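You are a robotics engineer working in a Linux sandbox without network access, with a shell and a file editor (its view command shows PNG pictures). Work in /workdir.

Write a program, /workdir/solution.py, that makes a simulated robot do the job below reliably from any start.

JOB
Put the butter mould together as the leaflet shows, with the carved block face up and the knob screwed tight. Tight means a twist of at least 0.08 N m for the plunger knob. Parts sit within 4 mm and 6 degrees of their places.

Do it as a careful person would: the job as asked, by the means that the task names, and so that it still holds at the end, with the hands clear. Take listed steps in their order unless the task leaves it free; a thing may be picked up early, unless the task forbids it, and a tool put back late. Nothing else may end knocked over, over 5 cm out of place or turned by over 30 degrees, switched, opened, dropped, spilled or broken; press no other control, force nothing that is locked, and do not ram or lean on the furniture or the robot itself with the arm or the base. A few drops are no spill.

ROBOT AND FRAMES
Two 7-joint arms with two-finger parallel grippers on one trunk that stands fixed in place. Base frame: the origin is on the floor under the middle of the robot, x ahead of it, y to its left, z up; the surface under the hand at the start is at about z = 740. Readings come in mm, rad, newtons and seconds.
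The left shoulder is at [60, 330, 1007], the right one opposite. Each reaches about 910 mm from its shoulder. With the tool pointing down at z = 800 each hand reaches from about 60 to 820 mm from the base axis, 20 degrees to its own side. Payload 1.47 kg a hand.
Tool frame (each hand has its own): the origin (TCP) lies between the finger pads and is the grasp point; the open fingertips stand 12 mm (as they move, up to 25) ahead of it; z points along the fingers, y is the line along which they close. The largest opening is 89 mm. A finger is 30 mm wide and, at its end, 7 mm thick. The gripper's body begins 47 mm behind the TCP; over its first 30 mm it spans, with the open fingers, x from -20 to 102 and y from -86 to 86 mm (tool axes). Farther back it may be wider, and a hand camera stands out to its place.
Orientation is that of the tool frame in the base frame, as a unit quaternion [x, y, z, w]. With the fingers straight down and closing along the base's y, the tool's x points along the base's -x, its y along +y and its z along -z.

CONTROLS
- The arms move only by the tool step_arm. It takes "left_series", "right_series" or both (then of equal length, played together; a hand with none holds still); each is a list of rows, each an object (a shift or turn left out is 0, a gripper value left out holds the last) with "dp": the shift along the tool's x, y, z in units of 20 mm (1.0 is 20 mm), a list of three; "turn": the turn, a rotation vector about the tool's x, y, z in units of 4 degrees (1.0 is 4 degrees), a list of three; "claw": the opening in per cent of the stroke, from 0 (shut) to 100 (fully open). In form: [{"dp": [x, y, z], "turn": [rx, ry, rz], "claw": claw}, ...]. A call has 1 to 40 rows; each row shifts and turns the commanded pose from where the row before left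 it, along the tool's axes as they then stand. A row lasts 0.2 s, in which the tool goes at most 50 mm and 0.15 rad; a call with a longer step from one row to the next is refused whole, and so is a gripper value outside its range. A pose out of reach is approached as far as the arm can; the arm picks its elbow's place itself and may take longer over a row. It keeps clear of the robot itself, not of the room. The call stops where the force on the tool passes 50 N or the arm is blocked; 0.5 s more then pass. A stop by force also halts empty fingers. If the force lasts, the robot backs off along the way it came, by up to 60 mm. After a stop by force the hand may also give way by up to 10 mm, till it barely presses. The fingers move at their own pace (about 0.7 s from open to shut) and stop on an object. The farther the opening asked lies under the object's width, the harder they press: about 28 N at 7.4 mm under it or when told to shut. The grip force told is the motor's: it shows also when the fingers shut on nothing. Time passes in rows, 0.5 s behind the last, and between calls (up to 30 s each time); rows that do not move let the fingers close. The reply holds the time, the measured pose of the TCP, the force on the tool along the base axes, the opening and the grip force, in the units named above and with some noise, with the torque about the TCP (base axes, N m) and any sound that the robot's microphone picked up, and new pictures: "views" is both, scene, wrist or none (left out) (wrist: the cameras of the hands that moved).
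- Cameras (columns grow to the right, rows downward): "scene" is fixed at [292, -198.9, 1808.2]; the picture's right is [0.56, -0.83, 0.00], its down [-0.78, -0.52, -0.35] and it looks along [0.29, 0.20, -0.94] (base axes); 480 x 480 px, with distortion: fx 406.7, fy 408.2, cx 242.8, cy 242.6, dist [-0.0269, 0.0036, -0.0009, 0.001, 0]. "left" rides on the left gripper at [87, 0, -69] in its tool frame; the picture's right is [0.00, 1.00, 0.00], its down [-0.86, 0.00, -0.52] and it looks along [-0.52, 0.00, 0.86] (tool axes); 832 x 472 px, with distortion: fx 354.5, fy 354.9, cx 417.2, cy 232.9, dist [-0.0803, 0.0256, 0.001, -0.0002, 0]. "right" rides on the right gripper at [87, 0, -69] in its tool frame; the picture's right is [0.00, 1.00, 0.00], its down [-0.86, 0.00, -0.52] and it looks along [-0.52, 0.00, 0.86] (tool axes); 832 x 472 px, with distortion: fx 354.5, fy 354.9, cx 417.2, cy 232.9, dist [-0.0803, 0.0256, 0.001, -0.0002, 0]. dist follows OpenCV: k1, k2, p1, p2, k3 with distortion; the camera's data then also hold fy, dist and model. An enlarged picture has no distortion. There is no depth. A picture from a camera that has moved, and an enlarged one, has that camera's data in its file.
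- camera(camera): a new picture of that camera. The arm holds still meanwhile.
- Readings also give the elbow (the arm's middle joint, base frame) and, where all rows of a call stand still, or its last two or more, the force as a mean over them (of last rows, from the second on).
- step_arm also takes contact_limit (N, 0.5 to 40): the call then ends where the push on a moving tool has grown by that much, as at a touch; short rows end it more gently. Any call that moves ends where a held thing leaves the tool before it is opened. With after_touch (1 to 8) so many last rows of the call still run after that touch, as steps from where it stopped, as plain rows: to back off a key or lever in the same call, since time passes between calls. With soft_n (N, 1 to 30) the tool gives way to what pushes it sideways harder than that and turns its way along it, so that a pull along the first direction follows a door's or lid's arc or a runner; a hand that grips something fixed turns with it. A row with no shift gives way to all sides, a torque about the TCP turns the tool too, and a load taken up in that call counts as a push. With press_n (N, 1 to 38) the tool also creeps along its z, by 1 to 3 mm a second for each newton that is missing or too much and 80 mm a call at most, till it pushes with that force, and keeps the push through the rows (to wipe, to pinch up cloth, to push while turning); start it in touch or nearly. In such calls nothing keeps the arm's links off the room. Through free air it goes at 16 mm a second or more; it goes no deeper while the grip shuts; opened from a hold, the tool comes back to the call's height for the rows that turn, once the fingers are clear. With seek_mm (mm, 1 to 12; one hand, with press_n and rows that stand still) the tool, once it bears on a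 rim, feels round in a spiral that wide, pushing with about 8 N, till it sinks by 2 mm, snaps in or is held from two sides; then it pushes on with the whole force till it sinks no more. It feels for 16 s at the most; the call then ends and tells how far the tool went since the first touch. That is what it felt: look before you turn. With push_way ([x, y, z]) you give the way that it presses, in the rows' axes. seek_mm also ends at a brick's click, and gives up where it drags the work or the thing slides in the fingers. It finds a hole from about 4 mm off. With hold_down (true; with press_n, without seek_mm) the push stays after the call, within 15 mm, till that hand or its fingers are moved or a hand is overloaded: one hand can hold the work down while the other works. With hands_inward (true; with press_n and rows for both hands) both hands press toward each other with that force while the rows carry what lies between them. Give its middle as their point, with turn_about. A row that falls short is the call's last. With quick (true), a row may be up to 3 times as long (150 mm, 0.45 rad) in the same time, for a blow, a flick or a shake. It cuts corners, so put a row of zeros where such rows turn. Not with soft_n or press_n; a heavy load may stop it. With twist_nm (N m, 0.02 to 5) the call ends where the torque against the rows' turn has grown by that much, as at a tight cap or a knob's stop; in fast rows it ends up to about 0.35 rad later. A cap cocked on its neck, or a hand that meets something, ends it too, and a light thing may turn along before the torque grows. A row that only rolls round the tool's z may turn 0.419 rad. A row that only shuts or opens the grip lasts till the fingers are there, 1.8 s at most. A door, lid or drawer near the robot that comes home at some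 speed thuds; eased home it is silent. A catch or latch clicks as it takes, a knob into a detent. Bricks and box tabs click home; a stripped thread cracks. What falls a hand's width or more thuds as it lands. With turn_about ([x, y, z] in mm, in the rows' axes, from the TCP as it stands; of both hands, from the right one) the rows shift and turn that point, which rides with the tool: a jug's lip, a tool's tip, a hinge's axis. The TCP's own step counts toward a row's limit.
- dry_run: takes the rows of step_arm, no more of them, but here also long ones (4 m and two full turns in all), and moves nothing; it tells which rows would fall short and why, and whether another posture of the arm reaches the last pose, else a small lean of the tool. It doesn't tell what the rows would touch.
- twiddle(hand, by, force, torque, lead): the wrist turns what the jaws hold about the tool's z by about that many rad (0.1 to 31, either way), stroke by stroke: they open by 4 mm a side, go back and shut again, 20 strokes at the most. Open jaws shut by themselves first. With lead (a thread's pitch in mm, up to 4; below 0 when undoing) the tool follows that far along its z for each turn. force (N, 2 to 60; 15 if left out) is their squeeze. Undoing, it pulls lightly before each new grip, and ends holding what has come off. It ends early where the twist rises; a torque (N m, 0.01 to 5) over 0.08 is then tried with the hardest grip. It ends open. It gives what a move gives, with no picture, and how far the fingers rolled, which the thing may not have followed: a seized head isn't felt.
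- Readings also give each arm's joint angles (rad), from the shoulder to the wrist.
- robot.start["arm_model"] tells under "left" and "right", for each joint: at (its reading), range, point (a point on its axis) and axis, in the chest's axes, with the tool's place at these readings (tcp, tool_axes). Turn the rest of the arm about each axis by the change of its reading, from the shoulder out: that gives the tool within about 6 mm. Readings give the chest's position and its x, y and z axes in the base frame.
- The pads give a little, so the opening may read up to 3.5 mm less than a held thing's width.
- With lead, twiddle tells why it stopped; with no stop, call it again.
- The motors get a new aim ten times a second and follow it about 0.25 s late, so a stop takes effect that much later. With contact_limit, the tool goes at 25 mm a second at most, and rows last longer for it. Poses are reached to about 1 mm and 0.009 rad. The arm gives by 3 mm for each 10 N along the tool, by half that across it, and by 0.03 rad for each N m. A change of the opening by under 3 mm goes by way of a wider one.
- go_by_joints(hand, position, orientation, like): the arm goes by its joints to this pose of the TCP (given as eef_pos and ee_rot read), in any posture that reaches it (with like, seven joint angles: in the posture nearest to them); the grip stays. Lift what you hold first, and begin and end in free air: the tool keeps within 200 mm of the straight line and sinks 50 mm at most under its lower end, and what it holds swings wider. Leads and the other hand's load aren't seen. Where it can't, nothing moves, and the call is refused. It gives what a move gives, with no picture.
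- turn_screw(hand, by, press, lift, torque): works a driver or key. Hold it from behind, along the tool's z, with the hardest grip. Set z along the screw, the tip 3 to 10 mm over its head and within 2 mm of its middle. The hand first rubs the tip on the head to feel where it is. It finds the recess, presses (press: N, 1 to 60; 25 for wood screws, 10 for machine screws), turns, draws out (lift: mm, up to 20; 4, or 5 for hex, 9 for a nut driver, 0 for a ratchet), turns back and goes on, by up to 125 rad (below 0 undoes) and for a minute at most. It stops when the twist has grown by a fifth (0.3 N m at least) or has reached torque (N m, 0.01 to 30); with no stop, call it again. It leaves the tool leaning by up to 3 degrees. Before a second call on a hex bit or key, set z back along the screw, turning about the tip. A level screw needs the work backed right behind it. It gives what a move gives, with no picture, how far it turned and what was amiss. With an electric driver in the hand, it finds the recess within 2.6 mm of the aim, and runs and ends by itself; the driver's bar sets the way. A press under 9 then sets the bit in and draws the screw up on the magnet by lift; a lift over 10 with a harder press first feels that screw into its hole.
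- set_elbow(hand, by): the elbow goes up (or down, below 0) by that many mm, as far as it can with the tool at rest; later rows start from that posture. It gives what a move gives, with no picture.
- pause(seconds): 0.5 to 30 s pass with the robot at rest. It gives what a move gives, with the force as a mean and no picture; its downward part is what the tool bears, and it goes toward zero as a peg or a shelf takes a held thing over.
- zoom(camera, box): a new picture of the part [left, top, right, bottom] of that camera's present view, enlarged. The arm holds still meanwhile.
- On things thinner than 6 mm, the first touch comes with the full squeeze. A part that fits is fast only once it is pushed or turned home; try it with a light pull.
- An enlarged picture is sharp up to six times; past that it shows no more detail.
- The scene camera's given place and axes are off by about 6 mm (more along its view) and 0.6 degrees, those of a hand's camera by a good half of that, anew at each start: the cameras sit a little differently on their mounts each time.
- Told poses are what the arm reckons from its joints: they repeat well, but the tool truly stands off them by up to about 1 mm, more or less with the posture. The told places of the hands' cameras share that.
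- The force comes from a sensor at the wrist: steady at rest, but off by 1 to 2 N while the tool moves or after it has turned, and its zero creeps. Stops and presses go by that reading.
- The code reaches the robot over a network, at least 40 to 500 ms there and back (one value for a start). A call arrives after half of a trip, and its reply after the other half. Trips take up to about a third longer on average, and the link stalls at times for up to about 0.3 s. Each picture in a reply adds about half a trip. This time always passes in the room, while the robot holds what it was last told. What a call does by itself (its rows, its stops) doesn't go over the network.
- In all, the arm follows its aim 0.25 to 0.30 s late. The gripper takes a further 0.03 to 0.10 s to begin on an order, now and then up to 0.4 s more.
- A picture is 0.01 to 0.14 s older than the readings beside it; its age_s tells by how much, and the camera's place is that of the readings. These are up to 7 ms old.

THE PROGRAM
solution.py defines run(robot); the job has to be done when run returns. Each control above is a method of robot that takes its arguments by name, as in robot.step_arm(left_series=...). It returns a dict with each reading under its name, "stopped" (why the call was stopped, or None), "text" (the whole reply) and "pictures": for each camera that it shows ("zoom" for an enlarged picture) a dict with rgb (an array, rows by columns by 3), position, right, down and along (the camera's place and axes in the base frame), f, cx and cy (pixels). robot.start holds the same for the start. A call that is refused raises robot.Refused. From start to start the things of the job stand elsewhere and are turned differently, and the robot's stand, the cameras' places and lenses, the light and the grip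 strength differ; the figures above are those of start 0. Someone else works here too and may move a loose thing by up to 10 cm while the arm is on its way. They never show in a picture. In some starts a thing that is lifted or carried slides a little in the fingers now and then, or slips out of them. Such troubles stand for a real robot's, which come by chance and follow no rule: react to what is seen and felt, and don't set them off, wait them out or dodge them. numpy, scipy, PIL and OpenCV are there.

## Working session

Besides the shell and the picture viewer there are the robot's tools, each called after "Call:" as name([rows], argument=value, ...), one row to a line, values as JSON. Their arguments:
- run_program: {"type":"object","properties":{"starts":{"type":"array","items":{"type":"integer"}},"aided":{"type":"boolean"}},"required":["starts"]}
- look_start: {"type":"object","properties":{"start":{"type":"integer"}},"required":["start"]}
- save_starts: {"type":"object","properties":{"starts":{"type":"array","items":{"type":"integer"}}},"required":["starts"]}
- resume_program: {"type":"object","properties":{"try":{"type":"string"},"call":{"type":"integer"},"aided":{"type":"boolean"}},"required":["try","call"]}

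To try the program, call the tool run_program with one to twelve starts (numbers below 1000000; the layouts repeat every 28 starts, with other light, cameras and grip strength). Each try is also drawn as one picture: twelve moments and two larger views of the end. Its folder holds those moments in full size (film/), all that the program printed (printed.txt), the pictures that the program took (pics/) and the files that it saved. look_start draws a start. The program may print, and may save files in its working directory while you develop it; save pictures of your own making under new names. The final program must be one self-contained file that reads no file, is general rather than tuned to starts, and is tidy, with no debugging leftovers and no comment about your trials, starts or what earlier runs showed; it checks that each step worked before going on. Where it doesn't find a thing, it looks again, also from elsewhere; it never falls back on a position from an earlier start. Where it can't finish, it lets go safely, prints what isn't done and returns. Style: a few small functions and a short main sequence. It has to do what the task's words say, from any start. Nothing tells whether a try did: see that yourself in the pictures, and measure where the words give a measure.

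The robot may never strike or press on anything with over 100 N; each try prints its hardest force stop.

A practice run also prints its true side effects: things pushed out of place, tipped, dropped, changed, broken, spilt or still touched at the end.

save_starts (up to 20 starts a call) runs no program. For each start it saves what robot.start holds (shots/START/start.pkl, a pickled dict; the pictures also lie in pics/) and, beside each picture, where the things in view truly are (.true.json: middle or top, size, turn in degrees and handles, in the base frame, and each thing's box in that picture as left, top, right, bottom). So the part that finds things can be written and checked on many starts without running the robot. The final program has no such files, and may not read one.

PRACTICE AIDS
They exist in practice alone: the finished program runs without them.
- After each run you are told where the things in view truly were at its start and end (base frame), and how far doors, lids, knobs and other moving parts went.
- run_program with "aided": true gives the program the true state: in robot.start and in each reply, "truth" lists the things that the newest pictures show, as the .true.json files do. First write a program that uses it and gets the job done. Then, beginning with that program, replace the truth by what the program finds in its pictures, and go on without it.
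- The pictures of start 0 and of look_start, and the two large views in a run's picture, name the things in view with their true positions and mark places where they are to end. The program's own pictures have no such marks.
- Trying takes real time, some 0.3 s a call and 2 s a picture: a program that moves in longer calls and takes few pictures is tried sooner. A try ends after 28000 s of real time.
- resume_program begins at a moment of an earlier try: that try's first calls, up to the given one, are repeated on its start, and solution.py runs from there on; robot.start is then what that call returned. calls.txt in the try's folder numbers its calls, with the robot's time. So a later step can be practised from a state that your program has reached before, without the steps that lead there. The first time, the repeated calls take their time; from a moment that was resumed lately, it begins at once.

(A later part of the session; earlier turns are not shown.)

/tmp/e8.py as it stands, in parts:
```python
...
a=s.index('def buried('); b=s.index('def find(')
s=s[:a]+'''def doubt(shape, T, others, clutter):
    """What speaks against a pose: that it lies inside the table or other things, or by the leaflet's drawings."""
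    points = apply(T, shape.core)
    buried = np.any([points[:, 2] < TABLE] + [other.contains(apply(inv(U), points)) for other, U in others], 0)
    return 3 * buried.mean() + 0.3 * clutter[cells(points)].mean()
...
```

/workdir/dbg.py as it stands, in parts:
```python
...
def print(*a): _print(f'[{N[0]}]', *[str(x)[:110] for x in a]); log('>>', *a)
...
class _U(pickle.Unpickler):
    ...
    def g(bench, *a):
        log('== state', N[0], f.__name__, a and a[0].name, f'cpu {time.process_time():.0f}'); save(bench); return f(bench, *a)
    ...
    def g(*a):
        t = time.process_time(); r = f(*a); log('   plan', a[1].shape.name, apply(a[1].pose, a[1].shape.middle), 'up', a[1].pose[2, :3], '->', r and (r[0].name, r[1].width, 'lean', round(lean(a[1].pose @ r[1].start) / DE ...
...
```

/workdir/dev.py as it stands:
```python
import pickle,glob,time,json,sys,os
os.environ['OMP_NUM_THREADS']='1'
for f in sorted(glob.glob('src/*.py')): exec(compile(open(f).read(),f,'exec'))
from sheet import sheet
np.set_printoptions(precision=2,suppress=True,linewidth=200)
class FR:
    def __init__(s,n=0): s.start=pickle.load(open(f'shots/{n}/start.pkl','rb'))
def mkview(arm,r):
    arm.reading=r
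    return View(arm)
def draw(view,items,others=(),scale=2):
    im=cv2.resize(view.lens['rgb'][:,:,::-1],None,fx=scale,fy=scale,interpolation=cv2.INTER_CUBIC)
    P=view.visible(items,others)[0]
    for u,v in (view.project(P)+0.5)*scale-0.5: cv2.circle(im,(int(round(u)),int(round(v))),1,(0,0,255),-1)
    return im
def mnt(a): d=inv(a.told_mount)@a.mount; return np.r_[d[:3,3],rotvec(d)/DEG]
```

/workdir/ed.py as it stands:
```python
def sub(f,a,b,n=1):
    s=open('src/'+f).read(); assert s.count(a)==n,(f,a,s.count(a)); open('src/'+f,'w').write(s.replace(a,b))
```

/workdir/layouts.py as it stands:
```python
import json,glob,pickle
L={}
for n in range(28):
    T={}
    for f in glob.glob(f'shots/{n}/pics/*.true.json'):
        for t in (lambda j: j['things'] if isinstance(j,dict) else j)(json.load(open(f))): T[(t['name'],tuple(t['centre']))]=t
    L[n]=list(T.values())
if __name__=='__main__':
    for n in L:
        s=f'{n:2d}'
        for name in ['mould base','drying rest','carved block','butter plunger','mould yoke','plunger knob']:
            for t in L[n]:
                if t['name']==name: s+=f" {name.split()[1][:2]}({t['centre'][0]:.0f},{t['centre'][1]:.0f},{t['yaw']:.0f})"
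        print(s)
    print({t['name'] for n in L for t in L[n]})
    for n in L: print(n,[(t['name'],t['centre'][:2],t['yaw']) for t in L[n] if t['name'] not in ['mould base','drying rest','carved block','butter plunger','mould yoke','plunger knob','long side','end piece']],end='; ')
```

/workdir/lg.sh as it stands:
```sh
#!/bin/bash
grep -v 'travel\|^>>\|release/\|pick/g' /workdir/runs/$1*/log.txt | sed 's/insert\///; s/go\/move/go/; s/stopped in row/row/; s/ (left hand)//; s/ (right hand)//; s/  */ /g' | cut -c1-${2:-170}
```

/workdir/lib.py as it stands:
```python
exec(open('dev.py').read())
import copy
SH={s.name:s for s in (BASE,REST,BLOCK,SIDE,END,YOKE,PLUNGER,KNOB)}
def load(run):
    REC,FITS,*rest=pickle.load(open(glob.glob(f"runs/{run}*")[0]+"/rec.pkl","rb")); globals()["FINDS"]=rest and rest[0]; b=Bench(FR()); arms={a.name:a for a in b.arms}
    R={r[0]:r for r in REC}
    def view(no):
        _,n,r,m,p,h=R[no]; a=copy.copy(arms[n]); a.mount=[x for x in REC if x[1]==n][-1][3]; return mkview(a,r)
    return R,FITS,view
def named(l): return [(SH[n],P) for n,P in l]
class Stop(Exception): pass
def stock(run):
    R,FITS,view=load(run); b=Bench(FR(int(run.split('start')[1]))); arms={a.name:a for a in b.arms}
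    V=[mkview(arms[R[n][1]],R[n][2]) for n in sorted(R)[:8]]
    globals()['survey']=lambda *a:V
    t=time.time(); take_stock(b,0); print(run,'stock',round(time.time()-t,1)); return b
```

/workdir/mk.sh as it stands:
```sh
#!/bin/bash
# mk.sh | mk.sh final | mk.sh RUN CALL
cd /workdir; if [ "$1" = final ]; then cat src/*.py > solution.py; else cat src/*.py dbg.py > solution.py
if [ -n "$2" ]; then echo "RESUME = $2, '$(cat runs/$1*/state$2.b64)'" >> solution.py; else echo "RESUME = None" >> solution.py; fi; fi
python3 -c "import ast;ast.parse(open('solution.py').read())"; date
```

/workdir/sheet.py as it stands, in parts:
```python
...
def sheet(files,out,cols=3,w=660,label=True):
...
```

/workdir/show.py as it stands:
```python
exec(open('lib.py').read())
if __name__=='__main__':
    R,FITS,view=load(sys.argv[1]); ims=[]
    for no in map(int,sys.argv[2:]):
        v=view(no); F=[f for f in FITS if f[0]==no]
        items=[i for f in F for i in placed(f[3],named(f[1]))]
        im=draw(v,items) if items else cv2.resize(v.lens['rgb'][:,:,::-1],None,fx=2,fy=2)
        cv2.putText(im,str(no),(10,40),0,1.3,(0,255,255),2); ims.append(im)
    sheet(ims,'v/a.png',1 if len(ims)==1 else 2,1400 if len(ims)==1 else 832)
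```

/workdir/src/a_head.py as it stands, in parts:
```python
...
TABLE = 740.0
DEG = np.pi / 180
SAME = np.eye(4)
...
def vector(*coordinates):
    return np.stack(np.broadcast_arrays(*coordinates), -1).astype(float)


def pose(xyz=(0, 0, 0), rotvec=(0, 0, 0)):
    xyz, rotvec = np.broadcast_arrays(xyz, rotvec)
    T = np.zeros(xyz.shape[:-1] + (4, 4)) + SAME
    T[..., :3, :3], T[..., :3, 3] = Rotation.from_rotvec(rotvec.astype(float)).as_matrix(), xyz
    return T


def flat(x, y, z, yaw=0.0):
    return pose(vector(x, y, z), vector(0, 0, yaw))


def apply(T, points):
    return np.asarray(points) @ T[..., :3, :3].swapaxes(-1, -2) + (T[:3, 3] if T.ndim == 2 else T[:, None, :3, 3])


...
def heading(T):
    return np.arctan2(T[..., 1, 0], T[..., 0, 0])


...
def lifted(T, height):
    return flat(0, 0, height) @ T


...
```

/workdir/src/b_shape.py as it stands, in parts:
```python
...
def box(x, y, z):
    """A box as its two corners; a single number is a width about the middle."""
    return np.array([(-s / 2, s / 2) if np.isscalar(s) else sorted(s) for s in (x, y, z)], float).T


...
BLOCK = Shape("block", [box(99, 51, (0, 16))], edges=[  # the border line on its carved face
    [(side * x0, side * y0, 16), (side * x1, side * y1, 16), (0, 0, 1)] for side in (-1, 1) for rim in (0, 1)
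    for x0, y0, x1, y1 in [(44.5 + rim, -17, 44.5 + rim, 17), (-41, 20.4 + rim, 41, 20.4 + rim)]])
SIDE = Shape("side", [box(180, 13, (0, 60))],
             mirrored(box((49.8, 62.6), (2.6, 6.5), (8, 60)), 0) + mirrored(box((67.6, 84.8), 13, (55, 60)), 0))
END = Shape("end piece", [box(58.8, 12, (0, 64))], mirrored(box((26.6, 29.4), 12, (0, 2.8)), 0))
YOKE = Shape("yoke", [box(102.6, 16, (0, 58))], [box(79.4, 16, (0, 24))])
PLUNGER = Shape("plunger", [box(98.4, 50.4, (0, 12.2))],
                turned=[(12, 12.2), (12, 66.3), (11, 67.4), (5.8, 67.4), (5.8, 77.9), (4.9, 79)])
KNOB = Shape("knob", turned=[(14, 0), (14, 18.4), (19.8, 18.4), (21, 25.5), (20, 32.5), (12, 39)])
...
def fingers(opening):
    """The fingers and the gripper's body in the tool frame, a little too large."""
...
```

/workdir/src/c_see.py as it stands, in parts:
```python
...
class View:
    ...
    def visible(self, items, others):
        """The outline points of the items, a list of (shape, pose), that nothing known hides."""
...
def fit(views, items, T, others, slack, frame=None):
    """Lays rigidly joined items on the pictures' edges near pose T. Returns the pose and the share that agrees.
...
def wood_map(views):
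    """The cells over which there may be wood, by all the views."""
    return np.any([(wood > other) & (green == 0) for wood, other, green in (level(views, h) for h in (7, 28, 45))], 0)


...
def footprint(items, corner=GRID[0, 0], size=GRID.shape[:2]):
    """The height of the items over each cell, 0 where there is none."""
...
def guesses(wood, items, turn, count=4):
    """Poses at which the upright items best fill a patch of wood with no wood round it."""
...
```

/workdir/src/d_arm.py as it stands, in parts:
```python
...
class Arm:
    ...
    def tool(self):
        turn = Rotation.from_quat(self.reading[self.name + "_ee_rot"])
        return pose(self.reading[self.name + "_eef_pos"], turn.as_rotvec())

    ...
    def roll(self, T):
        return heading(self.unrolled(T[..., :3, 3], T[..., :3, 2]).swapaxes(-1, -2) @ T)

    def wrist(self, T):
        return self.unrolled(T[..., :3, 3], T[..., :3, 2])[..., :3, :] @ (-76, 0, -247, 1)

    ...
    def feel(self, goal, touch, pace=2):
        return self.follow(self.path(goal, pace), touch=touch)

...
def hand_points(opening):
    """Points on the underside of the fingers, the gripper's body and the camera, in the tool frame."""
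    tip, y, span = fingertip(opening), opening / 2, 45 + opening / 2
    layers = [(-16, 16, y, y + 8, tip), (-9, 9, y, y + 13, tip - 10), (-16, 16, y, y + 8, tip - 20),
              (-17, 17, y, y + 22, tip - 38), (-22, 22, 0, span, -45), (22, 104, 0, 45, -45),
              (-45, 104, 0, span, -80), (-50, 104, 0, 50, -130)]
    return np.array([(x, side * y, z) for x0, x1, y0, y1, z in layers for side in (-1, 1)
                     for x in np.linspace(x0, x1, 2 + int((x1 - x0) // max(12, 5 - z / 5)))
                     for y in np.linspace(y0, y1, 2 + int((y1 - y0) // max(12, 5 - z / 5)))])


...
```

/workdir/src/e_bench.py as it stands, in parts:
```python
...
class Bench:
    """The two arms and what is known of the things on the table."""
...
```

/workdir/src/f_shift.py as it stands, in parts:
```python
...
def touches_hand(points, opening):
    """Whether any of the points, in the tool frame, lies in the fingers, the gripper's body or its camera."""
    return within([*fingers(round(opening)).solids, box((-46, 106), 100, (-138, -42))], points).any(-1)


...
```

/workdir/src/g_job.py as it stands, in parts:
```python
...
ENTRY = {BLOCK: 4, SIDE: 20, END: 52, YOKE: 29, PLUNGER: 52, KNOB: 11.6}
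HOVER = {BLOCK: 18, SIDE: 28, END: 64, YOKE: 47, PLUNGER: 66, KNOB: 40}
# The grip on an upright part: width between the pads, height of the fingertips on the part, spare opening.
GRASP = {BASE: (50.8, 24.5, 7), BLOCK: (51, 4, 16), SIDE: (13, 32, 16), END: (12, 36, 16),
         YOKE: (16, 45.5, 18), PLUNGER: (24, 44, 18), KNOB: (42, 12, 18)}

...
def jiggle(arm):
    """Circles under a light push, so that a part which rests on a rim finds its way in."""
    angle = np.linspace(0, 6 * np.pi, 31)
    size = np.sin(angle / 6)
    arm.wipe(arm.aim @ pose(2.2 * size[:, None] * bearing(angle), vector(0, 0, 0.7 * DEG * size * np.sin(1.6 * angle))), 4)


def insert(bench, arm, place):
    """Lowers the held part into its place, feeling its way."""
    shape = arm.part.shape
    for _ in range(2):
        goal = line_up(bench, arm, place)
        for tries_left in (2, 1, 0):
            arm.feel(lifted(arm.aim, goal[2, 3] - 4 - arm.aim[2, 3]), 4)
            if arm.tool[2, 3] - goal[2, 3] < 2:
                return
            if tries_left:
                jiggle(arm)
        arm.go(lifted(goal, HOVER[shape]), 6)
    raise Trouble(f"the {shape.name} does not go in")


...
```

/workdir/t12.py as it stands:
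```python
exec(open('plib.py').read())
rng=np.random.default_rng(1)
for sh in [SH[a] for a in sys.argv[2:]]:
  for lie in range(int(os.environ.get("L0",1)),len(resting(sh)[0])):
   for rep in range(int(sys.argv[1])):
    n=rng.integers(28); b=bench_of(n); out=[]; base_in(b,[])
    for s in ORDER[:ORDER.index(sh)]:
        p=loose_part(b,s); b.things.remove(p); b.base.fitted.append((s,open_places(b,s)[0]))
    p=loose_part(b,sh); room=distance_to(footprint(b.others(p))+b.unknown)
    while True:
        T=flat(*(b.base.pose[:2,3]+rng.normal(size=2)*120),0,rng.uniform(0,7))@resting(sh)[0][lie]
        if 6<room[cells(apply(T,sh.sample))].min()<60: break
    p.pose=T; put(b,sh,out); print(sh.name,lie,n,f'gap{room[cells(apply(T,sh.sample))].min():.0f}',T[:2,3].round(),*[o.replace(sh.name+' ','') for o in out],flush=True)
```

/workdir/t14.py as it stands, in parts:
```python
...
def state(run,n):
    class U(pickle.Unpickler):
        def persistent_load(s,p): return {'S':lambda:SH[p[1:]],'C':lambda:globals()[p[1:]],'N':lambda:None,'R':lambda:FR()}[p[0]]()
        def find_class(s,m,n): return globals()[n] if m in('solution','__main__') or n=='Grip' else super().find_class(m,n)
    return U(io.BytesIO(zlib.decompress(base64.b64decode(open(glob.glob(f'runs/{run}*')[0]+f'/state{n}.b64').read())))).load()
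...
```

```bash
cd /workdir && d=runs/030_start31; grep '^8[23] \|^9[67] ' $d/log.txt | sed 's/  */ /g' | cut -c1-200; awk '/^10[0-9] /{p=1} /^13[0-9] /{p=0} p' $d/log.txt | grep -v 'fit refit\|look_round' | sed 's/  */ /g; s/stopped in row/row/; s/ (left hand)//; s/M \[[^]]*\]//' | cut -c1-170 | head -30; cat > t21.py <<'EOF'
exec(open('lib.py').read()); __name__='x'; exec(open('t14.py').read())
b=state('030_start31',83); a=b.arms[1]; print(a.tool, a.reading['right_joint angles'],a.reading['right_elbow'],a.wrist(a.tool),a.roll(a.tool)/DEG,a.reading['right_wrist_torque'],a.reading['right_force'])
print([(t.shape.name,t.pose[:3,3].round(),round(heading(t.pose)/DEG)) for t in b.things])
EOF
python3 t21.py; python3 show.py 030_start31 74 76 78 80
```

```text
82 194s/305 r shift_part/pick/travel 21 [585.3 164.9 864. ] F [1. 0.1 1.3] M [-0.14 0.19 0.1 ] w 76.0 0.0 
83 196s/307 r shift_part/pick/travel/go 5 [588.2 166.6 803.7] F [ 2.6 1.7 11. ] M [-0.93 0.81 0.14] w 76.0 0.1 
96 228s/346 r shift_part/pick/travel 21 [586.7 164.6 865.5] F [ 1.9 -1.1 1.1] M [-0.03 0.24 0.23] w 76.0 0.1 
97 230s/348 r shift_part/pick/travel/go 5 [586.9 164.8 805.8] F [ 5.2 1.6 12.3] M [-0.97 0.96 0.39] w 76.0 0.1 
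100 237s/356 r recover/unwind 0 [ 399.7 -429.8 1030.1] F [0.4 0.8 0.1]  w 76.0 0.0 
== state 108 fit_part side cpu 41
 plan side [603.84 193.92 746.5 ] up [ 0. 1. -0.] -> ('right', 60, 'lean', 34, 56, array([630., 150., 830.]), 'up', array([-1., 0., 0.])) cpu 0
109 256s/382 l shift_part/pick/travel/make_room/park/go 14 [ 400.3 429.4 1030.4] F [0. 0.7 0.1]  w 88.9 0.1 
110 262s/388 r shift_part/pick/travel 21 [585.6 165.4 866.2] F [ 1. -0.1 1.2]  w 76.0 0.1 
111 264s/390 r shift_part/pick/travel/go 5 [586.3 165.8 802.9] F [ 1.2 -0.1 1.4]  w 76.0 0.0 
113 267s/395 r shift_part/pick/feel 9 [599. 185.5 765.4] F [ 0.1 -0.2 0.1]  w 76.0 0.1 
114 270s/398 r shift_part/pick/grip 2 [599.2 186. 765.7] F [ 0.1 -0.3 1.5]  w 60.0 23.6 
 fit pick 115 side 0.92 [ 0.15 -1.46 0.17] [ 0.02 -0.06 0.01]
116 272s/404 r shift_part/set_down/carry/travel/go 4 [598.3 186.4 811.5] F [ 0.2 0. -0.8]  w 60.0 22.9 
117 279s/415 r shift_part/set_down/carry/travel 30 [622.9 131.2 862.7] F [-0.7 0.6 -0.8]  w 60.0 23.8 
119 281s/421 r shift_part/set_down/carry/go 2 [623.6 132.6 873.2] F [-0.1 0.7 -2.1]  w 60.0 23.0 
120 283s/426 r shift_part/set_down/feel 9 [624.2 132.9 862.9] F [0.2 0.3 0.2]  w 60.0 23.6 row 9 (right hand): TOUCH 
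121 285s/427 r shift_part/set_down/release/grip 2 [624.2 132.9 862.9] F [ 0. -0.2 0.1]  w 74.5 0.1 
122 287s/429 r shift_part/set_down/release/go 5 [610.8 97.1 887.7] F [-0.1 0.2 -0.1]  w 74.5 0.0 
== state 122 fit_part side cpu 42
 plan side [630. 150. 830.] up [-1. 0. 0.] -> ('left', 13, 'lean', 51, 39, array([630., 120., 770.]), 'up', array([0., 0., 1.])) cpu 0
123 288s/432 r shift_part/pick/travel/make_room/park/go 2 [610.7 97.4 960.4] F [0.1 0.1 0.1]  w 74.5 0.2 
124 293s/436 r shift_part/pick/travel/make_room/park/go 17 [ 400.8 -430.1 1030.8] F [-0.8 0.3 -0.1]  w 74.5 0.0 
125 296s/440 l shift_part/pick/travel/unwind 0 [ 400.3 430.7 1030.4] F [-0.3 0.3 0.3]  w 88.9 0.0 
126 301s/445 l shift_part/pick/travel 11 [576.5 169.7 891.4] F [0. 0.5 0.4]  w 28.9 0.1 
128 305s/450 l shift_part/pick/feel 9 [609.6 158.2 862.6] F [0. 0. 0.]  w 28.9 0.0 
129 307s/452 l shift_part/pick/grip 2 [609.6 158.7 863.7] F [0.1 0.1 0.3]  w 13.3 24.1 
 fit pick 130 side 0.82 [-0.23 0.04 0.36] [-0.06 -0. -0. ]
[[  0.35   0.85   0.4  588.2 ]
 [  0.56  -0.53   0.63 166.6 ]
 [  0.75   0.    -0.67 803.7 ]
 [  0.     0.     0.     1.  ]] [0.291, 0.916, 0.642, 1.721, 0.606, -0.23, -1.148] [298.0, -226.0, 1152.0] [443.05 -16.15 914.7 ] -19.36999076995251 [-0.93, 0.81, 0.14] [2.6, 1.7, 11.0]
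[('base', array([440.,  41., 740.]), 3), ('rest', array([587., 347., 740.]), -84), ('plunger', array([764., -90., 740.]), 76), ('yoke', array([ 684., -392.,  740.]), 131), ('yoke', array([ 770., -242.,  740.]), 42), ('knob', array([ 870., -257.,  740.]), 0), ('side', array([578., 210., 747.]), 58)]
```

View /workdir/v/a.png

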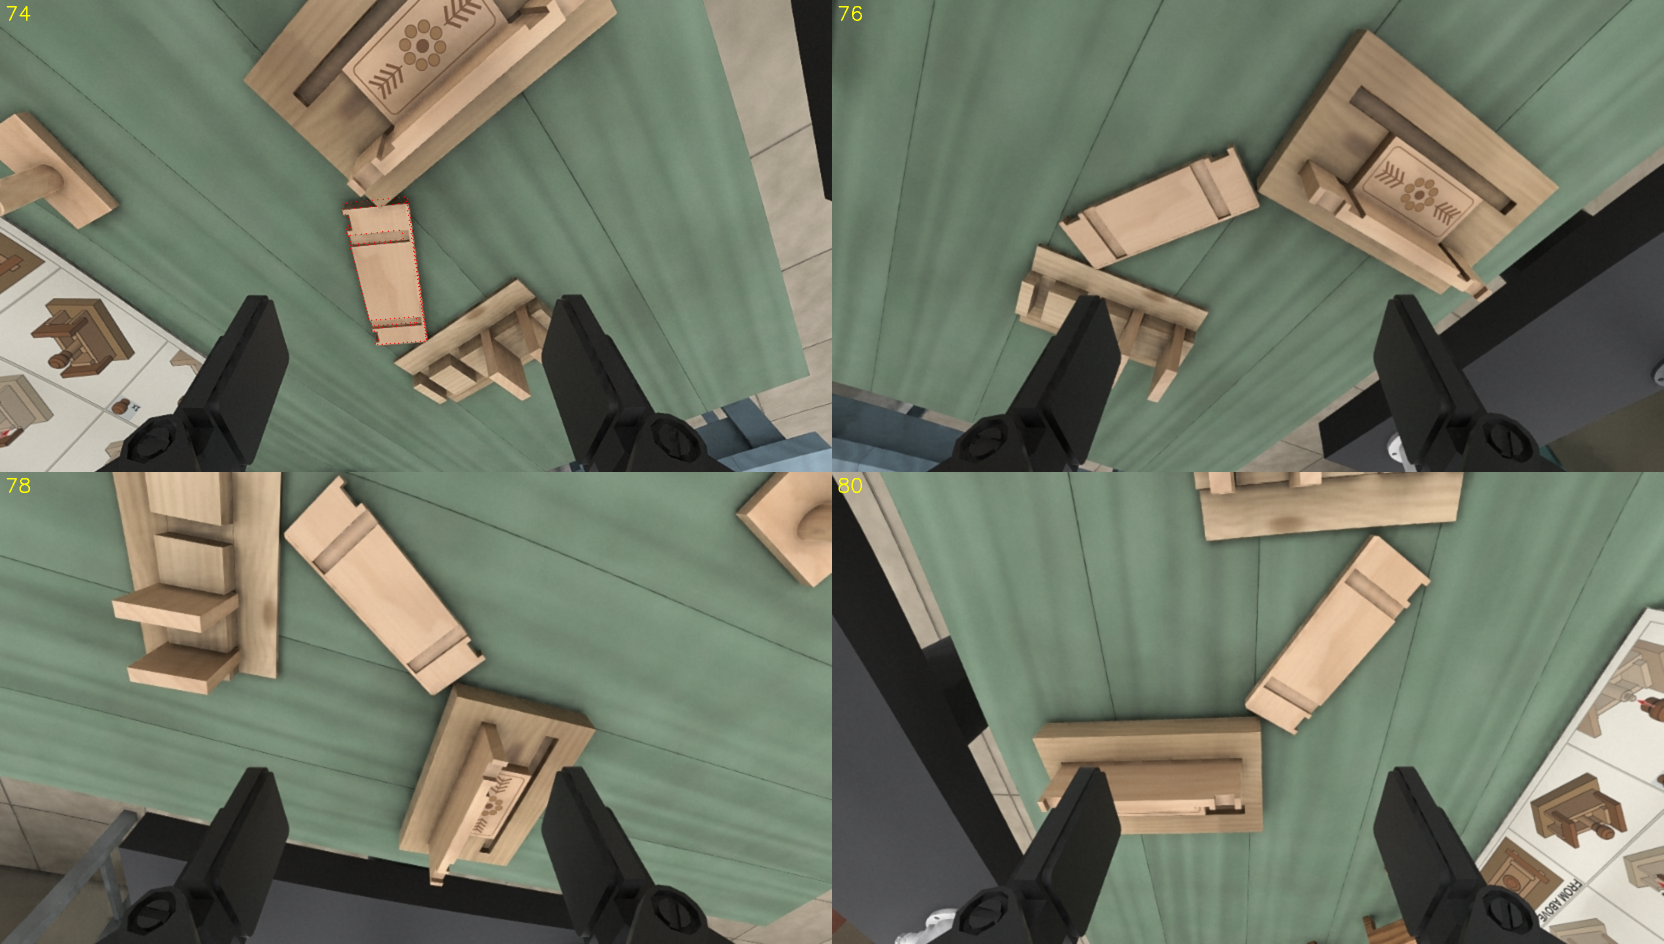

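```bash
cd /workdir && cat > t22.py <<'EOF'
exec(open('lib.py').read())
ims=[]
for n in (0,10,13,22,5,7):
    S=FR(n).start; P=S['pictures']['scene']; b=Bench(FR(n))
    R=np.c_[P['right'],P['down'],P['along']]
    K=np.array([[P['f'],0,P['cx']],[0,P['fy'],P['cy']],[0,0,1.]])
    pr=lambda X: cv2.projectPoints((X-P['position'])@R,np.zeros(3),np.zeros(3),K,np.array(P['dist'],float))[0][:,0]
    a=b.arms[1]; s=4; im=cv2.resize(P['rgb'][:,:,::-1],None,fx=s,fy=s,interpolation=cv2.INTER_CUBIC)
    H=hand_points(89)
    for z,c in ((-45,(0,255,255)),(-80,(0,0,255)),(-130,(255,0,0))):
        for u,v in (pr(apply(a.tool,H[H[:,2]==z]))+.5)*s: cv2.circle(im,(int(u),int(v)),3,c,-1)
    t=np.linspace(0,2*np.pi,40)
    for u,v in (pr(apply(a.tool,vector(57*np.cos(t),57*np.sin(t),-90)))+.5)*s: cv2.circle(im,(int(u),int(v)),2,(0,160,0),-1)
    u,v=((pr(apply(a.tool,[(0,0,-100)]))[0])*s).astype(int); im=np.pad(im,((300,300),(300,300),(0,0))); ims.append(im[v:v+600,u:u+600].copy())
sheet(ims,'v/a.png',3,520)
EOF
python3 t22.py
```

```text
(no output)
```

View /workdir/v/a.png

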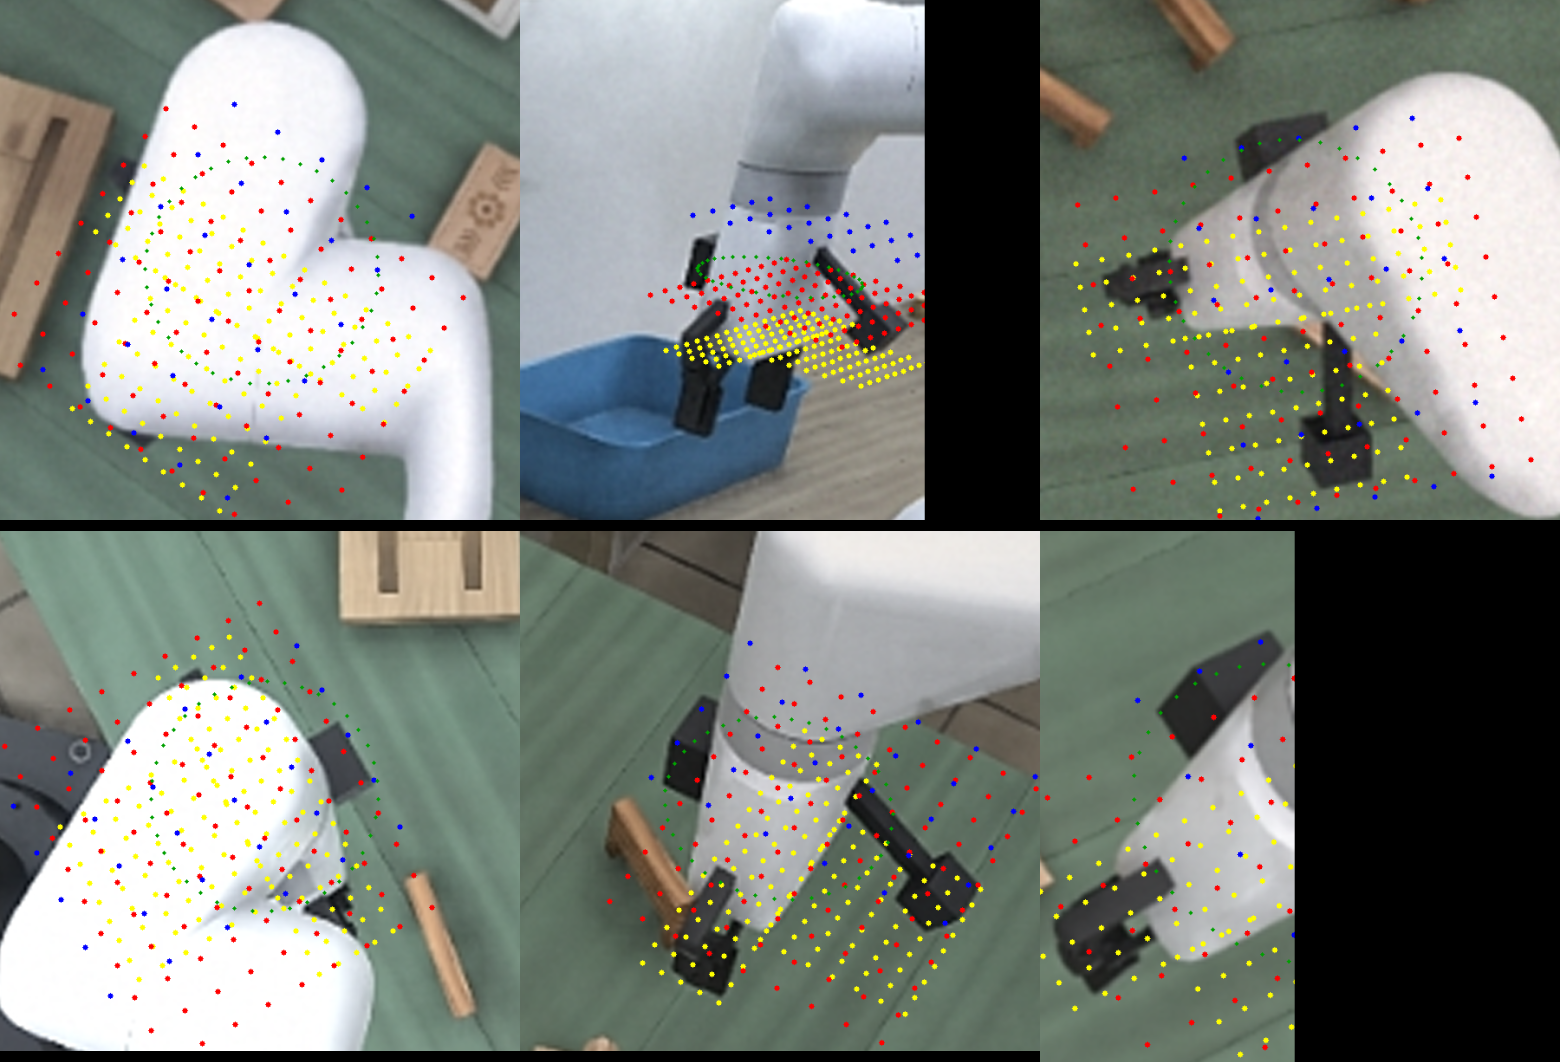

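```bash
cd /workdir && cat > /tmp/e10.py <<'EOF'
exec(open('ed.py').read())
sub('d_arm.py','''              (-45, 104, 0, span, -80), (-50, 104, 0, 50, -130)]''','''              (-45, 104, 0, span, -80), (-50, 104, 0, 50, -130), *((-61, -48, 0, 24, z) for z in (-84, -100, -116, -132))]''')
sub('f_shift.py','box((-46, 106), 100, (-138, -42))]','box((-46, 106), 100, (-138, -42)), box(124, 50, (-138, -80))]')
sub('g_job.py','''HOVER = {BLOCK: 18, SIDE: 28, END: 64, YOKE: 47, PLUNGER: 66, KNOB: 40}
''','''HOVER = {BLOCK: 18, SIDE: 28, END: 64, YOKE: 47, PLUNGER: 66, KNOB: 40}
# A part that stops less than this short of its place is past every rim: it has only slid in the fingers.
PAST_RIMS = {BLOCK: 2, SIDE: 5, END: 8, YOKE: 2.5, PLUNGER: 8}
''')
sub('g_job.py','''        for tries_left in (2, 1, 0):
            arm.feel(lifted(arm.aim, goal[2, 3] - 4 - arm.aim[2, 3]), 4)
            if arm.tool[2, 3] - goal[2, 3] < 2:
                return
            if tries_left:
                jiggle(arm)
''','''        for jiggles in range(3):
            if jiggles:
                jiggle(arm)
            arm.feel(lifted(arm.aim, goal[2, 3] - 4 - arm.aim[2, 3]), 4)
            if arm.tool[2, 3] - goal[2, 3] < (PAST_RIMS[shape] if jiggles else 2):
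                return
''')
EOF
python3 /tmp/e10.py; (timeout 500 python3 t12.py 1 plunger yoke block > /tmp/p.out & timeout 500 python3 t12.py 1 side "end piece" knob > /tmp/k.out; wait); cat /tmp/p.out /tmp/k.out | cut -c1-210
```

```text
plunger 1 13 gap48 [599. 195.] [l w24/40 lean2>2 d20 up[0,1,0] 2s] [r w24/40 lean40>64 d257 up[0,0,1] 0s] r
plunger 2 14 gap48 [366. -46.] [l w24/40 lean39>65 d50 up[0,0,1] 0s] l
plunger 3 4 gap8 [366.  -6.] [r w12/28 lean47>56 d164 up[0,-1,0] 0s] [l w24/40 lean39>65 d142 up[0,0,1] 0s] r
plunger 4 12 gap18 [285. 209.] [l w12/28 lean44>61 d385 up[0,1,0] 1s] [l w24/40 lean40>64 d66 up[0,0,1] 0s] r
yoke 1 17 gap32 [253.  44.] [r w16/32 lean39>51 d362 up[0,0,1] 1s] l
yoke 2 23 gap9 [342. 145.] [l w16/32 lean40>50 d266 up[0,0,1] 0s] l
yoke 3 12 gap10 [513. -20.] [l w34/50 lean46>44 d178 up[-1,0,0] 0s] [l w16/32 lean40>50 d89 up[0,0,1] 0s] l
yoke 4 25 gap25 [ 777. -144.] [l w34/50 lean49>41 d243 up[1,0,0] 0s] [l w16/32 lean51>39 d96 up[0,0,1] 0s] l
yoke 5 9 gap55 [ 478. -153.] [r w16/32 lean35>55 d74 up[1,0,0] 0s] [r w16/32 lean30>60 d70 up[0,0,1] 0s] r
block 1 21 gap33 [390. -11.] [l w51/67 lean34>56 d99 up[0,0,1] 0s] l
block 2 23 gap13 [347. -10.] [l w16/32 lean4>4 d116 up[1,0,0] 1s] [l w51/67 lean44>46 d50 up[0,0,1] 1s] l
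block 3 17 gap20 [419. -10.] [l w16/32 lean37>53 d75 up[1,0,0] 0s] [l w51/67 lean41>49 d50 up[0,0,1] 1s] l
block 4 7 gap25 [296.  82.] [r w16/32 lean46>44 d188 up[-1,0,0] 0s] [l w51/67 lean34>56 d182 up[0,0,1] 0s] l
block 5 26 gap45 [ 534. -271.] [r w51/67 lean35>55 d12 up[1,0,0] 0s] [r w51/67 lean33>57 d78 up[0,0,1] 0s] r
side 1 13 gap57 [588. 148.] [l w13/29 lean4>4 d63 up[-1,0,0] 1s] [l w13/29 lean29>61 d369 up[0,0,1] 0s] l
side 2 14 gap26 [245.  67.] [l w13/29 lean34>56 d272 up[0,0,1] 0s] l
side 3 9 gap19 [ 336. -146.] [l w60/76 lean32>58 d121 up[1,0,0] 0s] [r w13/29 lean28>62 d213 up[0,0,1] 0s] r
side 4 23 gap16 [547. 173.] [DRAG l 10 [100.   0.] 0s] [l w60/76 lean49>41 d57 up[1,0,0] 0s] [l w13/29 lean46>44 d30 up[0,0,1] 0s] l
side 5 14 gap12 [474. 426.] [l w13/29 lean26>64 d120 up[-1,0,0] 0s] [l w13/29 lean28>62 d124 up[0,0,1] 0s] l
end piece 1 0 gap10 [269. 125.] [r w12/28 lean2>2 d74 up[-1,0,0] 2s] [r w12/28 lean30>60 d98 up[0,0,1] 0s] l
end piece 2 20 gap58 [ 405. -103.] [r w12/28 lean38>52 d49 up[0,0,1] 1s] l
end piece 3 8 gap40 [ 762. -190.] [r w64/80 lean47>43 d195 up[1,0,0] 0s] [r w12/28 lean27>63 d68 up[0,0,1] 0s] r
end piece 4 27 gap32 [309. 133.] [r w64/80 lean31>59 d109 up[1,0,0] 1s] [r w12/28 lean21>69 d93 up[0,0,1] 1s] r
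end piece 5 27 gap29 [339.  97.] [r w12/28 lean39>51 d36 up[1,0,0] 1s] [l w12/28 lean33>57 d257 up[0,0,1] 1s] l
knob 1 12 gap12 [445. -44.] [l w39/55 lean20>20 d49 up[-1,0,0] 1s] [r w42/58 lean35>40 d49 up[0,0,1] 0s] r
knob 2 25 gap13 [ 429. -192.] [l w42/58 lean5>5 d88 up[1,0,0] 1s] [r w42/58 lean36>39 d201 up[0,0,1] 0s] r
knob 3 9 gap16 [387.  62.] [r w42/58 lean36>39 d134 up[0,0,1] 0s] l
knob 4 12 gap12 [420. -41.] [l w42/58 lean4>4 d76 up[0,-1,0] 0s] [l w42/58 lean36>39 d19 up[0,0,1] 0s] l
knob 5 7 gap10 [392. 103.] [r w42/50 lean2>2 d354 up[0,0,-1] 17s] [l w42/58 lean67>38 d29 up[1,0,0] 0s] [r w42/58 lean38>37 d59 up[0,0,1] 0s] r
```

```bash
cd /workdir && ./mk.sh; grep -h 'twiddle\|tighten' runs/030*/log.txt | sed 's/  */ /g' | cut -c1-260
```

```text
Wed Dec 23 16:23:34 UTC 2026
264 615s/920 r tighten 0 [500.7 -17.2 894.5] F [ 0. -0.2 -0.2] M [ 0.03 0. -0.01] w 60.5 0.0 
265 678s/998 r tighten 0 [500.7 -17.5 890.3] F [ 0.7 -0.4 0. ] M [ 0.04 0.1 -0.02] w 60.5 0.1 
266 701s/1030 r tighten 0 [500.2 -17.9 890.5] F [ 0.3 0.1 -0.1] M [ 0. 0.04 -0.01] w 60.1 0.1 the twist at the wrist rose to the torque asked for 
322 735s/1030 r tighten 0 [437.9 41.6 896.6] F [ 0.2 -0.3 0. ] M [0.04 0. 0.02] w 60.8 0.0 
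323 797s/1121 r tighten 0 [438.5 41.1 894.8] F [ 0.2 -0.3 0. ] M [0.06 0.01 0.01] w 61.2 0.0 
324 821s/1158 r tighten 0 [438.5 41.5 894.3] F [ 0.1 -0.1 0. ] M [0.01 0.03 0. ] w 60.8 0.0 the twist at the wrist rose to the torque asked for 
298 597s/920 r tighten 0 [480.7 0.1 894.8] F [-0.3 1.1 -1. ] M [-0.2 -0.04 0. ] w 60.9 0.0 
299 660s/1003 r tighten 0 [478.7 0.4 892.2] F [-0.6 0.9 -0.7] M [-0.18 -0.06 0. ] w 60.9 0.1 
300 683s/1034 r tighten 0 [479.1 -0.1 892.6] F [-0.1 0.5 0.3] M [-0.08 -0.01 0. ] w 60.9 0.0 the twist at the wrist rose to the torque asked for 
218 485s/778 r tighten 0 [441.6 82.8 892.3] F [ 0.2 -0.4 -0.3] M [0.06 0.03 0.01] w 60.5 0.0 
219 546s/865 r tighten 0 [440.9 82.4 892. ] F [ 0.1 -0.7 -0.4] M [0.11 0.02 0.01] w 60.8 0.1 
220 569s/897 r tighten 0 [441.1 81.8 892.5] F [0.4 0. 0.2] M [0. 0.07 0. ] w 60.8 0.1 the twist at the wrist rose to the torque asked for 
```

Call:
run_program(starts=[29,36,43,54,32,37])

```text
start 29: the program ran to its end; ended at 550 s after 191 calls; force stops 0; side effects: none; picture: runs/031_start29/film.png
truly, at the start (base frame, mm): mould base middle [463.0, 29.0, 755.0], turned -56.0 degrees; carved block middle [564.0, -184.0, 748.0], turned -112.0 degrees; long side middle [637.0, 292.0, 776.0], turned 107.0 degrees; end piece middle [541.0, 262.0, 778.0], turned -73.0 degrees; mould yoke middle [444.0, -308.0, 769.0], turned -168.0 degrees; long side middle [684.0, 307.0, 776.0], turned 107.0 degrees; end piece middle [589.0, 277.0, 778.0], turned -73.0 degrees; mould yoke middle [658.0, -441.0, 769.0], turned 17.0 degrees; butter plunger middle [705.0, -83.0, 779.0], turned 55.0 degrees; plunger knob middle [745.0, -281.0, 759.0], turned 106.0 degrees; drying rest middle [613.0, 285.0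, 752.0], turned -73.0 degrees
truly, at the end (base frame, mm): mould base middle [463.0, 29.0, 755.0], turned -56.0 degrees; long side middle [491.0, 48.0, 792.0], turned 124.0 degrees; end piece middle [432.0, 76.0, 802.0], turned 34.0 degrees; mould yoke middle [421.0, 93.0, 822.0], turned -147.0 degrees; long side middle [436.0, 11.0, 792.0], turned -56.0 degrees; end piece middle [494.0, -18.0, 802.0], turned 34.0 degrees; mould yoke middle [506.0, -34.0, 822.0], turned 34.0 degrees; butter plunger middle [463.0, 29.0, 821.0], turned 125.0 degrees; plunger knob middle [463.0, 29.0, 869.0], turned -96.0 degrees; drying rest middle [612.0, 285.0, 752.0], turned -72.0 degrees
[190] The mould is together, and the knob is tight.
real 835 cpu 40

start 36: the program ran to its end; ended at 585 s after 234 calls; force stops 0; side effects: none; picture: runs/031_start36/film.png
truly, at the start (base frame, mm): mould base middle [689.0, -41.0, 755.0], turned -99.0 degrees; carved block middle [441.0, -30.0, 748.0], turned 57.0 degrees; long side middle [662.0, 273.0, 776.0], turned 51.0 degrees; end piece middle [583.0, 336.0, 778.0], turned -129.0 degrees; mould yoke middle [443.0, -206.0, 769.0], turned -129.0 degrees; long side middle [701.0, 242.0, 776.0], turned 51.0 degrees; end piece middle [622.0, 305.0, 778.0], turned -129.0 degrees; mould yoke middle [583.0, -430.0, 769.0], turned 115.0 degrees; butter plunger middle [834.0, -271.0, 779.0], turned 172.0 degrees; plunger knob middle [711.0, -420.0, 759.0], turned -52.0 degrees; drying rest middle [642.0, 289.0, 752.0], turned -129.0 degrees
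truly, at the end (base frame, mm): mould base middle [580.0, -19.0, 755.0], turned -99.0 degrees; carved block middle [580.0, -19.0, 774.0], turned 81.0 degrees; long side middle [548.0, -14.0, 792.0], turned -99.0 degrees; end piece middle [588.0, 36.0, 802.0], turned 171.0 degrees; mould yoke middle [569.0, -94.0, 822.0], turned 172.0 degrees; long side middle [613.0, -24.0, 792.0], turned 81.0 degrees; end piece middle [572.0, -75.0, 802.0], turned 171.0 degrees; mould yoke middle [592.0, 56.0, 822.0], turned 172.0 degrees; butter plunger middle [580.0, -20.0, 821.0], turned -97.0 degrees; plunger knob middle [580.0, -20.0, 869.0], turned 111.0 degrees; drying rest middle [642.0, 289.0, 752.0], turned -129.0 degrees
[131] the yoke slipped out
[132] the right arm stopped in row 2 (right hand): the held thing left the tool; the commanded pose is now the measu
[233] The mould is together, and the knob is tight.
real 844 cpu 48

start 43: the program ran to its end; ended at 569 s after 243 calls; force stops 0; side effects: none; picture: runs/031_start43/film.png
truly, at the start (base frame, mm): mould base middle [505.0, 207.0, 755.0], turned 107.0 degrees; carved block middle [711.0, -30.0, 748.0], turned 118.0 degrees; long side middle [689.0, 433.0, 776.0], turned 79.0 degrees; end piece middle [591.0, 452.0, 778.0], turned -101.0 degrees; mould yoke middle [592.0, -101.0, 769.0], turned -171.0 degrees; long side middle [738.0, 423.0, 776.0], turned 79.0 degrees; end piece middle [640.0, 442.0, 778.0], turned -101.0 degrees; mould yoke middle [588.0, -184.0, 769.0], turned 81.0 degrees; butter plunger middle [765.0, 200.0, 779.0], turned -74.0 degrees; plunger knob middle [438.0, -3.0, 759.0], turned 146.0 degrees; drying rest middle [664.0, 437.0, 752.0], turned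 -101.0 degrees
truly, at the end (base frame, mm): mould base middle [400.0, 121.0, 755.0], turned 166.0 degrees; carved block middle [400.0, 120.0, 774.0], turned 166.0 degrees; long side middle [391.0, 89.0, 792.0], turned -14.0 degrees; end piece middle [344.0, 134.0, 802.0], turned 76.0 degrees; mould yoke middle [325.0, 139.0, 822.0], turned -104.0 degrees; long side middle [407.0, 153.0, 792.0], turned 166.0 degrees; end piece middle [454.0, 107.0, 802.0], turned 76.0 degrees; mould yoke middle [473.0, 103.0, 822.0], turned 76.0 degrees; butter plunger middle [398.0, 121.0, 821.0], turned -13.0 degrees; plunger knob middle [398.0, 121.0, 869.0], turned -58.0 degrees; drying rest middle [664.0, 437.0, 752.0], turned -101.0 degrees
[242] The mould is together, and the knob is tight.
real 886 cpu 47

start 54: the program ran to its end; ended at 621 s after 236 calls; force stops 0; side effects: none; picture: runs/031_start54/film.png
truly, at the start (base frame, mm): mould base middle [497.0, -94.0, 755.0], turned -165.0 degrees; carved block middle [562.0, -257.0, 748.0], turned 26.0 degrees; long side middle [647.0, 226.0, 776.0], turned 61.0 degrees; end piece middle [559.0, 275.0, 778.0], turned -119.0 degrees; mould yoke middle [542.0, -387.0, 769.0], turned -23.0 degrees; long side middle [691.0, 202.0, 776.0], turned 61.0 degrees; end piece middle [603.0, 250.0, 778.0], turned -119.0 degrees; mould yoke middle [578.0, -489.0, 769.0], turned -9.0 degrees; butter plunger middle [728.0, -309.0, 779.0], turned 112.0 degrees; plunger knob middle [773.0, -441.0, 759.0], turned 89.0 degrees
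truly, at the end (base frame, mm): mould base middle [439.0, -79.0, 755.0], turned -166.0 degrees; carved block middle [439.0, -79.0, 774.0], turned 14.0 degrees; long side middle [448.0, -111.0, 792.0], turned 14.0 degrees; end piece middle [385.0, -93.0, 802.0], turned 104.0 degrees; mould yoke middle [513.0, -61.0, 822.0], turned 104.0 degrees; long side middle [431.0, -47.0, 792.0], turned -166.0 degrees; end piece middle [494.0, -65.0, 802.0], turned 104.0 degrees; mould yoke middle [366.0, -98.0, 822.0], turned 104.0 degrees; butter plunger middle [440.0, -79.0, 821.0], turned -164.0 degrees; plunger knob middle [440.0, -79.0, 869.0], turned -117.0 degrees; drying rest middle [625.0, 238.0, 752.0], turned -119.0 degrees
[19] the yoke is not found
[235] The mould is together, and the knob is tight.
real 930 cpu 57

start 32: the program ran to its end; ended at 694 s after 267 calls; force stops 0; side effects: none; picture: runs/031_start32/film.png
truly, at the start (base frame, mm): mould base middle [441.0, 136.0, 755.0], turned 4.0 degrees; carved block middle [671.0, -55.0, 748.0], turned -144.0 degrees; long side middle [534.0, 328.0, 776.0], turned 96.0 degrees; end piece middle [435.0, 317.0, 778.0], turned -84.0 degrees; mould yoke middle [538.0, -64.0, 769.0], turned 100.0 degrees; long side middle [584.0, 334.0, 776.0], turned 96.0 degrees; end piece middle [485.0, 323.0, 778.0], turned -84.0 degrees; mould yoke middle [443.0, -89.0, 769.0], turned -94.0 degrees; butter plunger middle [705.0, -193.0, 779.0], turned 13.0 degrees; plunger knob middle [611.0, 104.0, 759.0], turned 118.0 degrees; drying rest middle [510.0, 325.0, 752.0], turned -84.0 degrees
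truly, at the end (base frame, mm): mould base middle [420.0, 102.0, 755.0], turned -10.0 degrees; long side middle [426.0, 135.0, 792.0], turned 170.0 degrees; end piece middle [364.0, 112.0, 802.0], turned -100.0 degrees; mould yoke middle [495.0, 89.0, 822.0], turned 80.0 degrees; long side middle [414.0, 70.0, 792.0], turned -10.0 degrees; end piece middle [475.0, 92.0, 802.0], turned -100.0 degrees; mould yoke middle [345.0, 116.0, 822.0], turned -100.0 degrees; butter plunger middle [420.0, 102.0, 821.0], turned -9.0 degrees; plunger knob middle [420.0, 102.0, 869.0], turned -143.0 degrees; drying rest middle [509.0, 325.0, 752.0], turned -84.0 degrees
[34] the block is not where it was
[147] the yoke slipped out
[165] the yoke slipped out
[266] The mould is together, and the knob is tight.
real 956 cpu 60

start 37: the program ran to its end; ended at 520 s after 205 calls; force stops 0; side effects: none; picture: runs/031_start37/film.png
truly, at the start (base frame, mm): mould base middle [481.0, -1.0, 755.0], turned -156.0 degrees; carved block middle [569.0, -234.0, 748.0], turned -18.0 degrees; long side middle [657.0, 206.0, 776.0], turned 101.0 degrees; end piece middle [559.0, 187.0, 778.0], turned -79.0 degrees; mould yoke middle [498.0, -138.0, 769.0], turned 6.0 degrees; long side middle [706.0, 215.0, 776.0], turned 101.0 degrees; end piece middle [608.0, 197.0, 778.0], turned -79.0 degrees; mould yoke middle [682.0, -432.0, 769.0], turned 86.0 degrees; butter plunger middle [694.0, -10.0, 779.0], turned 20.0 degrees; plunger knob middle [695.0, -205.0, 759.0], turned 42.0 degrees; drying rest middle [632.0, 201.0, 752.0], turned -79.0 degrees
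truly, at the end (base frame, mm): mould base middle [481.0, -1.0, 755.0], turned -156.0 degrees; carved block middle [482.0, 0.0, 774.0], turned 24.0 degrees; long side middle [468.0, 30.0, 792.0], turned -156.0 degrees; end piece middle [431.0, -24.0, 802.0], turned -66.0 degrees; mould yoke middle [551.0, 31.0, 822.0], turned -66.0 degrees; long side middle [495.0, -30.0, 792.0], turned 24.0 degrees; end piece middle [533.0, 23.0, 802.0], turned -66.0 degrees; mould yoke middle [412.0, -32.0, 822.0], turned -66.0 degrees; butter plunger middle [482.0, 0.0, 821.0], turned 26.0 degrees; plunger knob middle [482.0, 0.0, 869.0], turned 177.0 degrees; drying rest middle [632.0, 201.0, 752.0], turned -79.0 degrees
[204] The mould is together, and the knob is tight.
real 809 cpu 46
```

```bash
cd /workdir; cat > t23.py <<'EOF'
exec(open('lib.py').read())
run='031_start54'; R,F,view=load(run); b=Bench(FR(26))
arms={a.name:a for a in b.arms}; nos=sorted(R)[:8]
V=[view(n) for n in nos]
from layouts import L
ys=[flat(*t['centre'][:2],TABLE,t['yaw']*DEG) for t in L[26] if 'yoke' in t['name']]
w=wood_map(V)
for T in ys: print(T[:2,3],fit(V,[(YOKE,SAME)],T,[],(4,4,0,0,0,4))[1], w[footprint([(YOKE,T)])>0].mean())
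print([(g[:2,3],round(heading(g)/DEG)) for g in guesses(np.float32(w),[(YOKE,SAME)],np.pi,8)])
ims=[draw(v,[(YOKE,T) for T in ys],scale=1) if len(v.visible([(YOKE,T) for T in ys],[])[0]) else None for v in V[4:]]
ims=[i for i in ims if i is not None]+[cv2.cvtColor(np.uint8(w*150+(footprint([(YOKE,T) for T in ys])>0)*100)[::-1,::-1],cv2.COLOR_GRAY2BGR)]
sheet(ims,'v/a.png',2,760)
EOF
python3 t23.py; grep -h -A3 -B2 '^131 ' runs/031_start36/log.txt | sed 's/  */ /g' | cut -c1-200
```

```text
[ 542. -387.] 0.9137654408677128 0.9904153354632588
[ 578. -489.] 0.8743767682130292 0.9872611464968153
[(array([ 542.5, -387.5]), 159), (array([ 712.5, -315. ]), 112), (array([ 575., -510.]), 171), (array([ 552.5, -242.5]), 24), (array([ 915., -510.]), 136), (array([ 832.5, -285. ]), 94), (array([ 872.5, -322.5]), 0), (array([715. , 232.5]), 71)]
129 256s/378 r pick/grip 2 [ 442.8 -206.2 812. ] F [ 0. -0.1 -0.1] M [-0.02 -0.02 0. ] w 16.0 18.4 
 fit pick 130 yoke 0.93 [ 0.18 0.19 -0.13] [ 0.05 0. -0.07]
131 258s/381 r carry/travel/go 2 [ 442.8 -206.4 827.5] F [-0.1 0. 0.2] M [0. 0. 0.] w 8.0 0.1 
>> the yoke slipped out
== state 131 recover () cpu 33
132 258s/382 r recover/look_again/look_round/travel/go 2 [ 442.7 -206.5 828.3] F [-0.2 0.2 0.3] M [-0.02 -0.02 0. ] w 8.0 0.0 stopped in row 2 (right hand): the held thing left the tool 
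```

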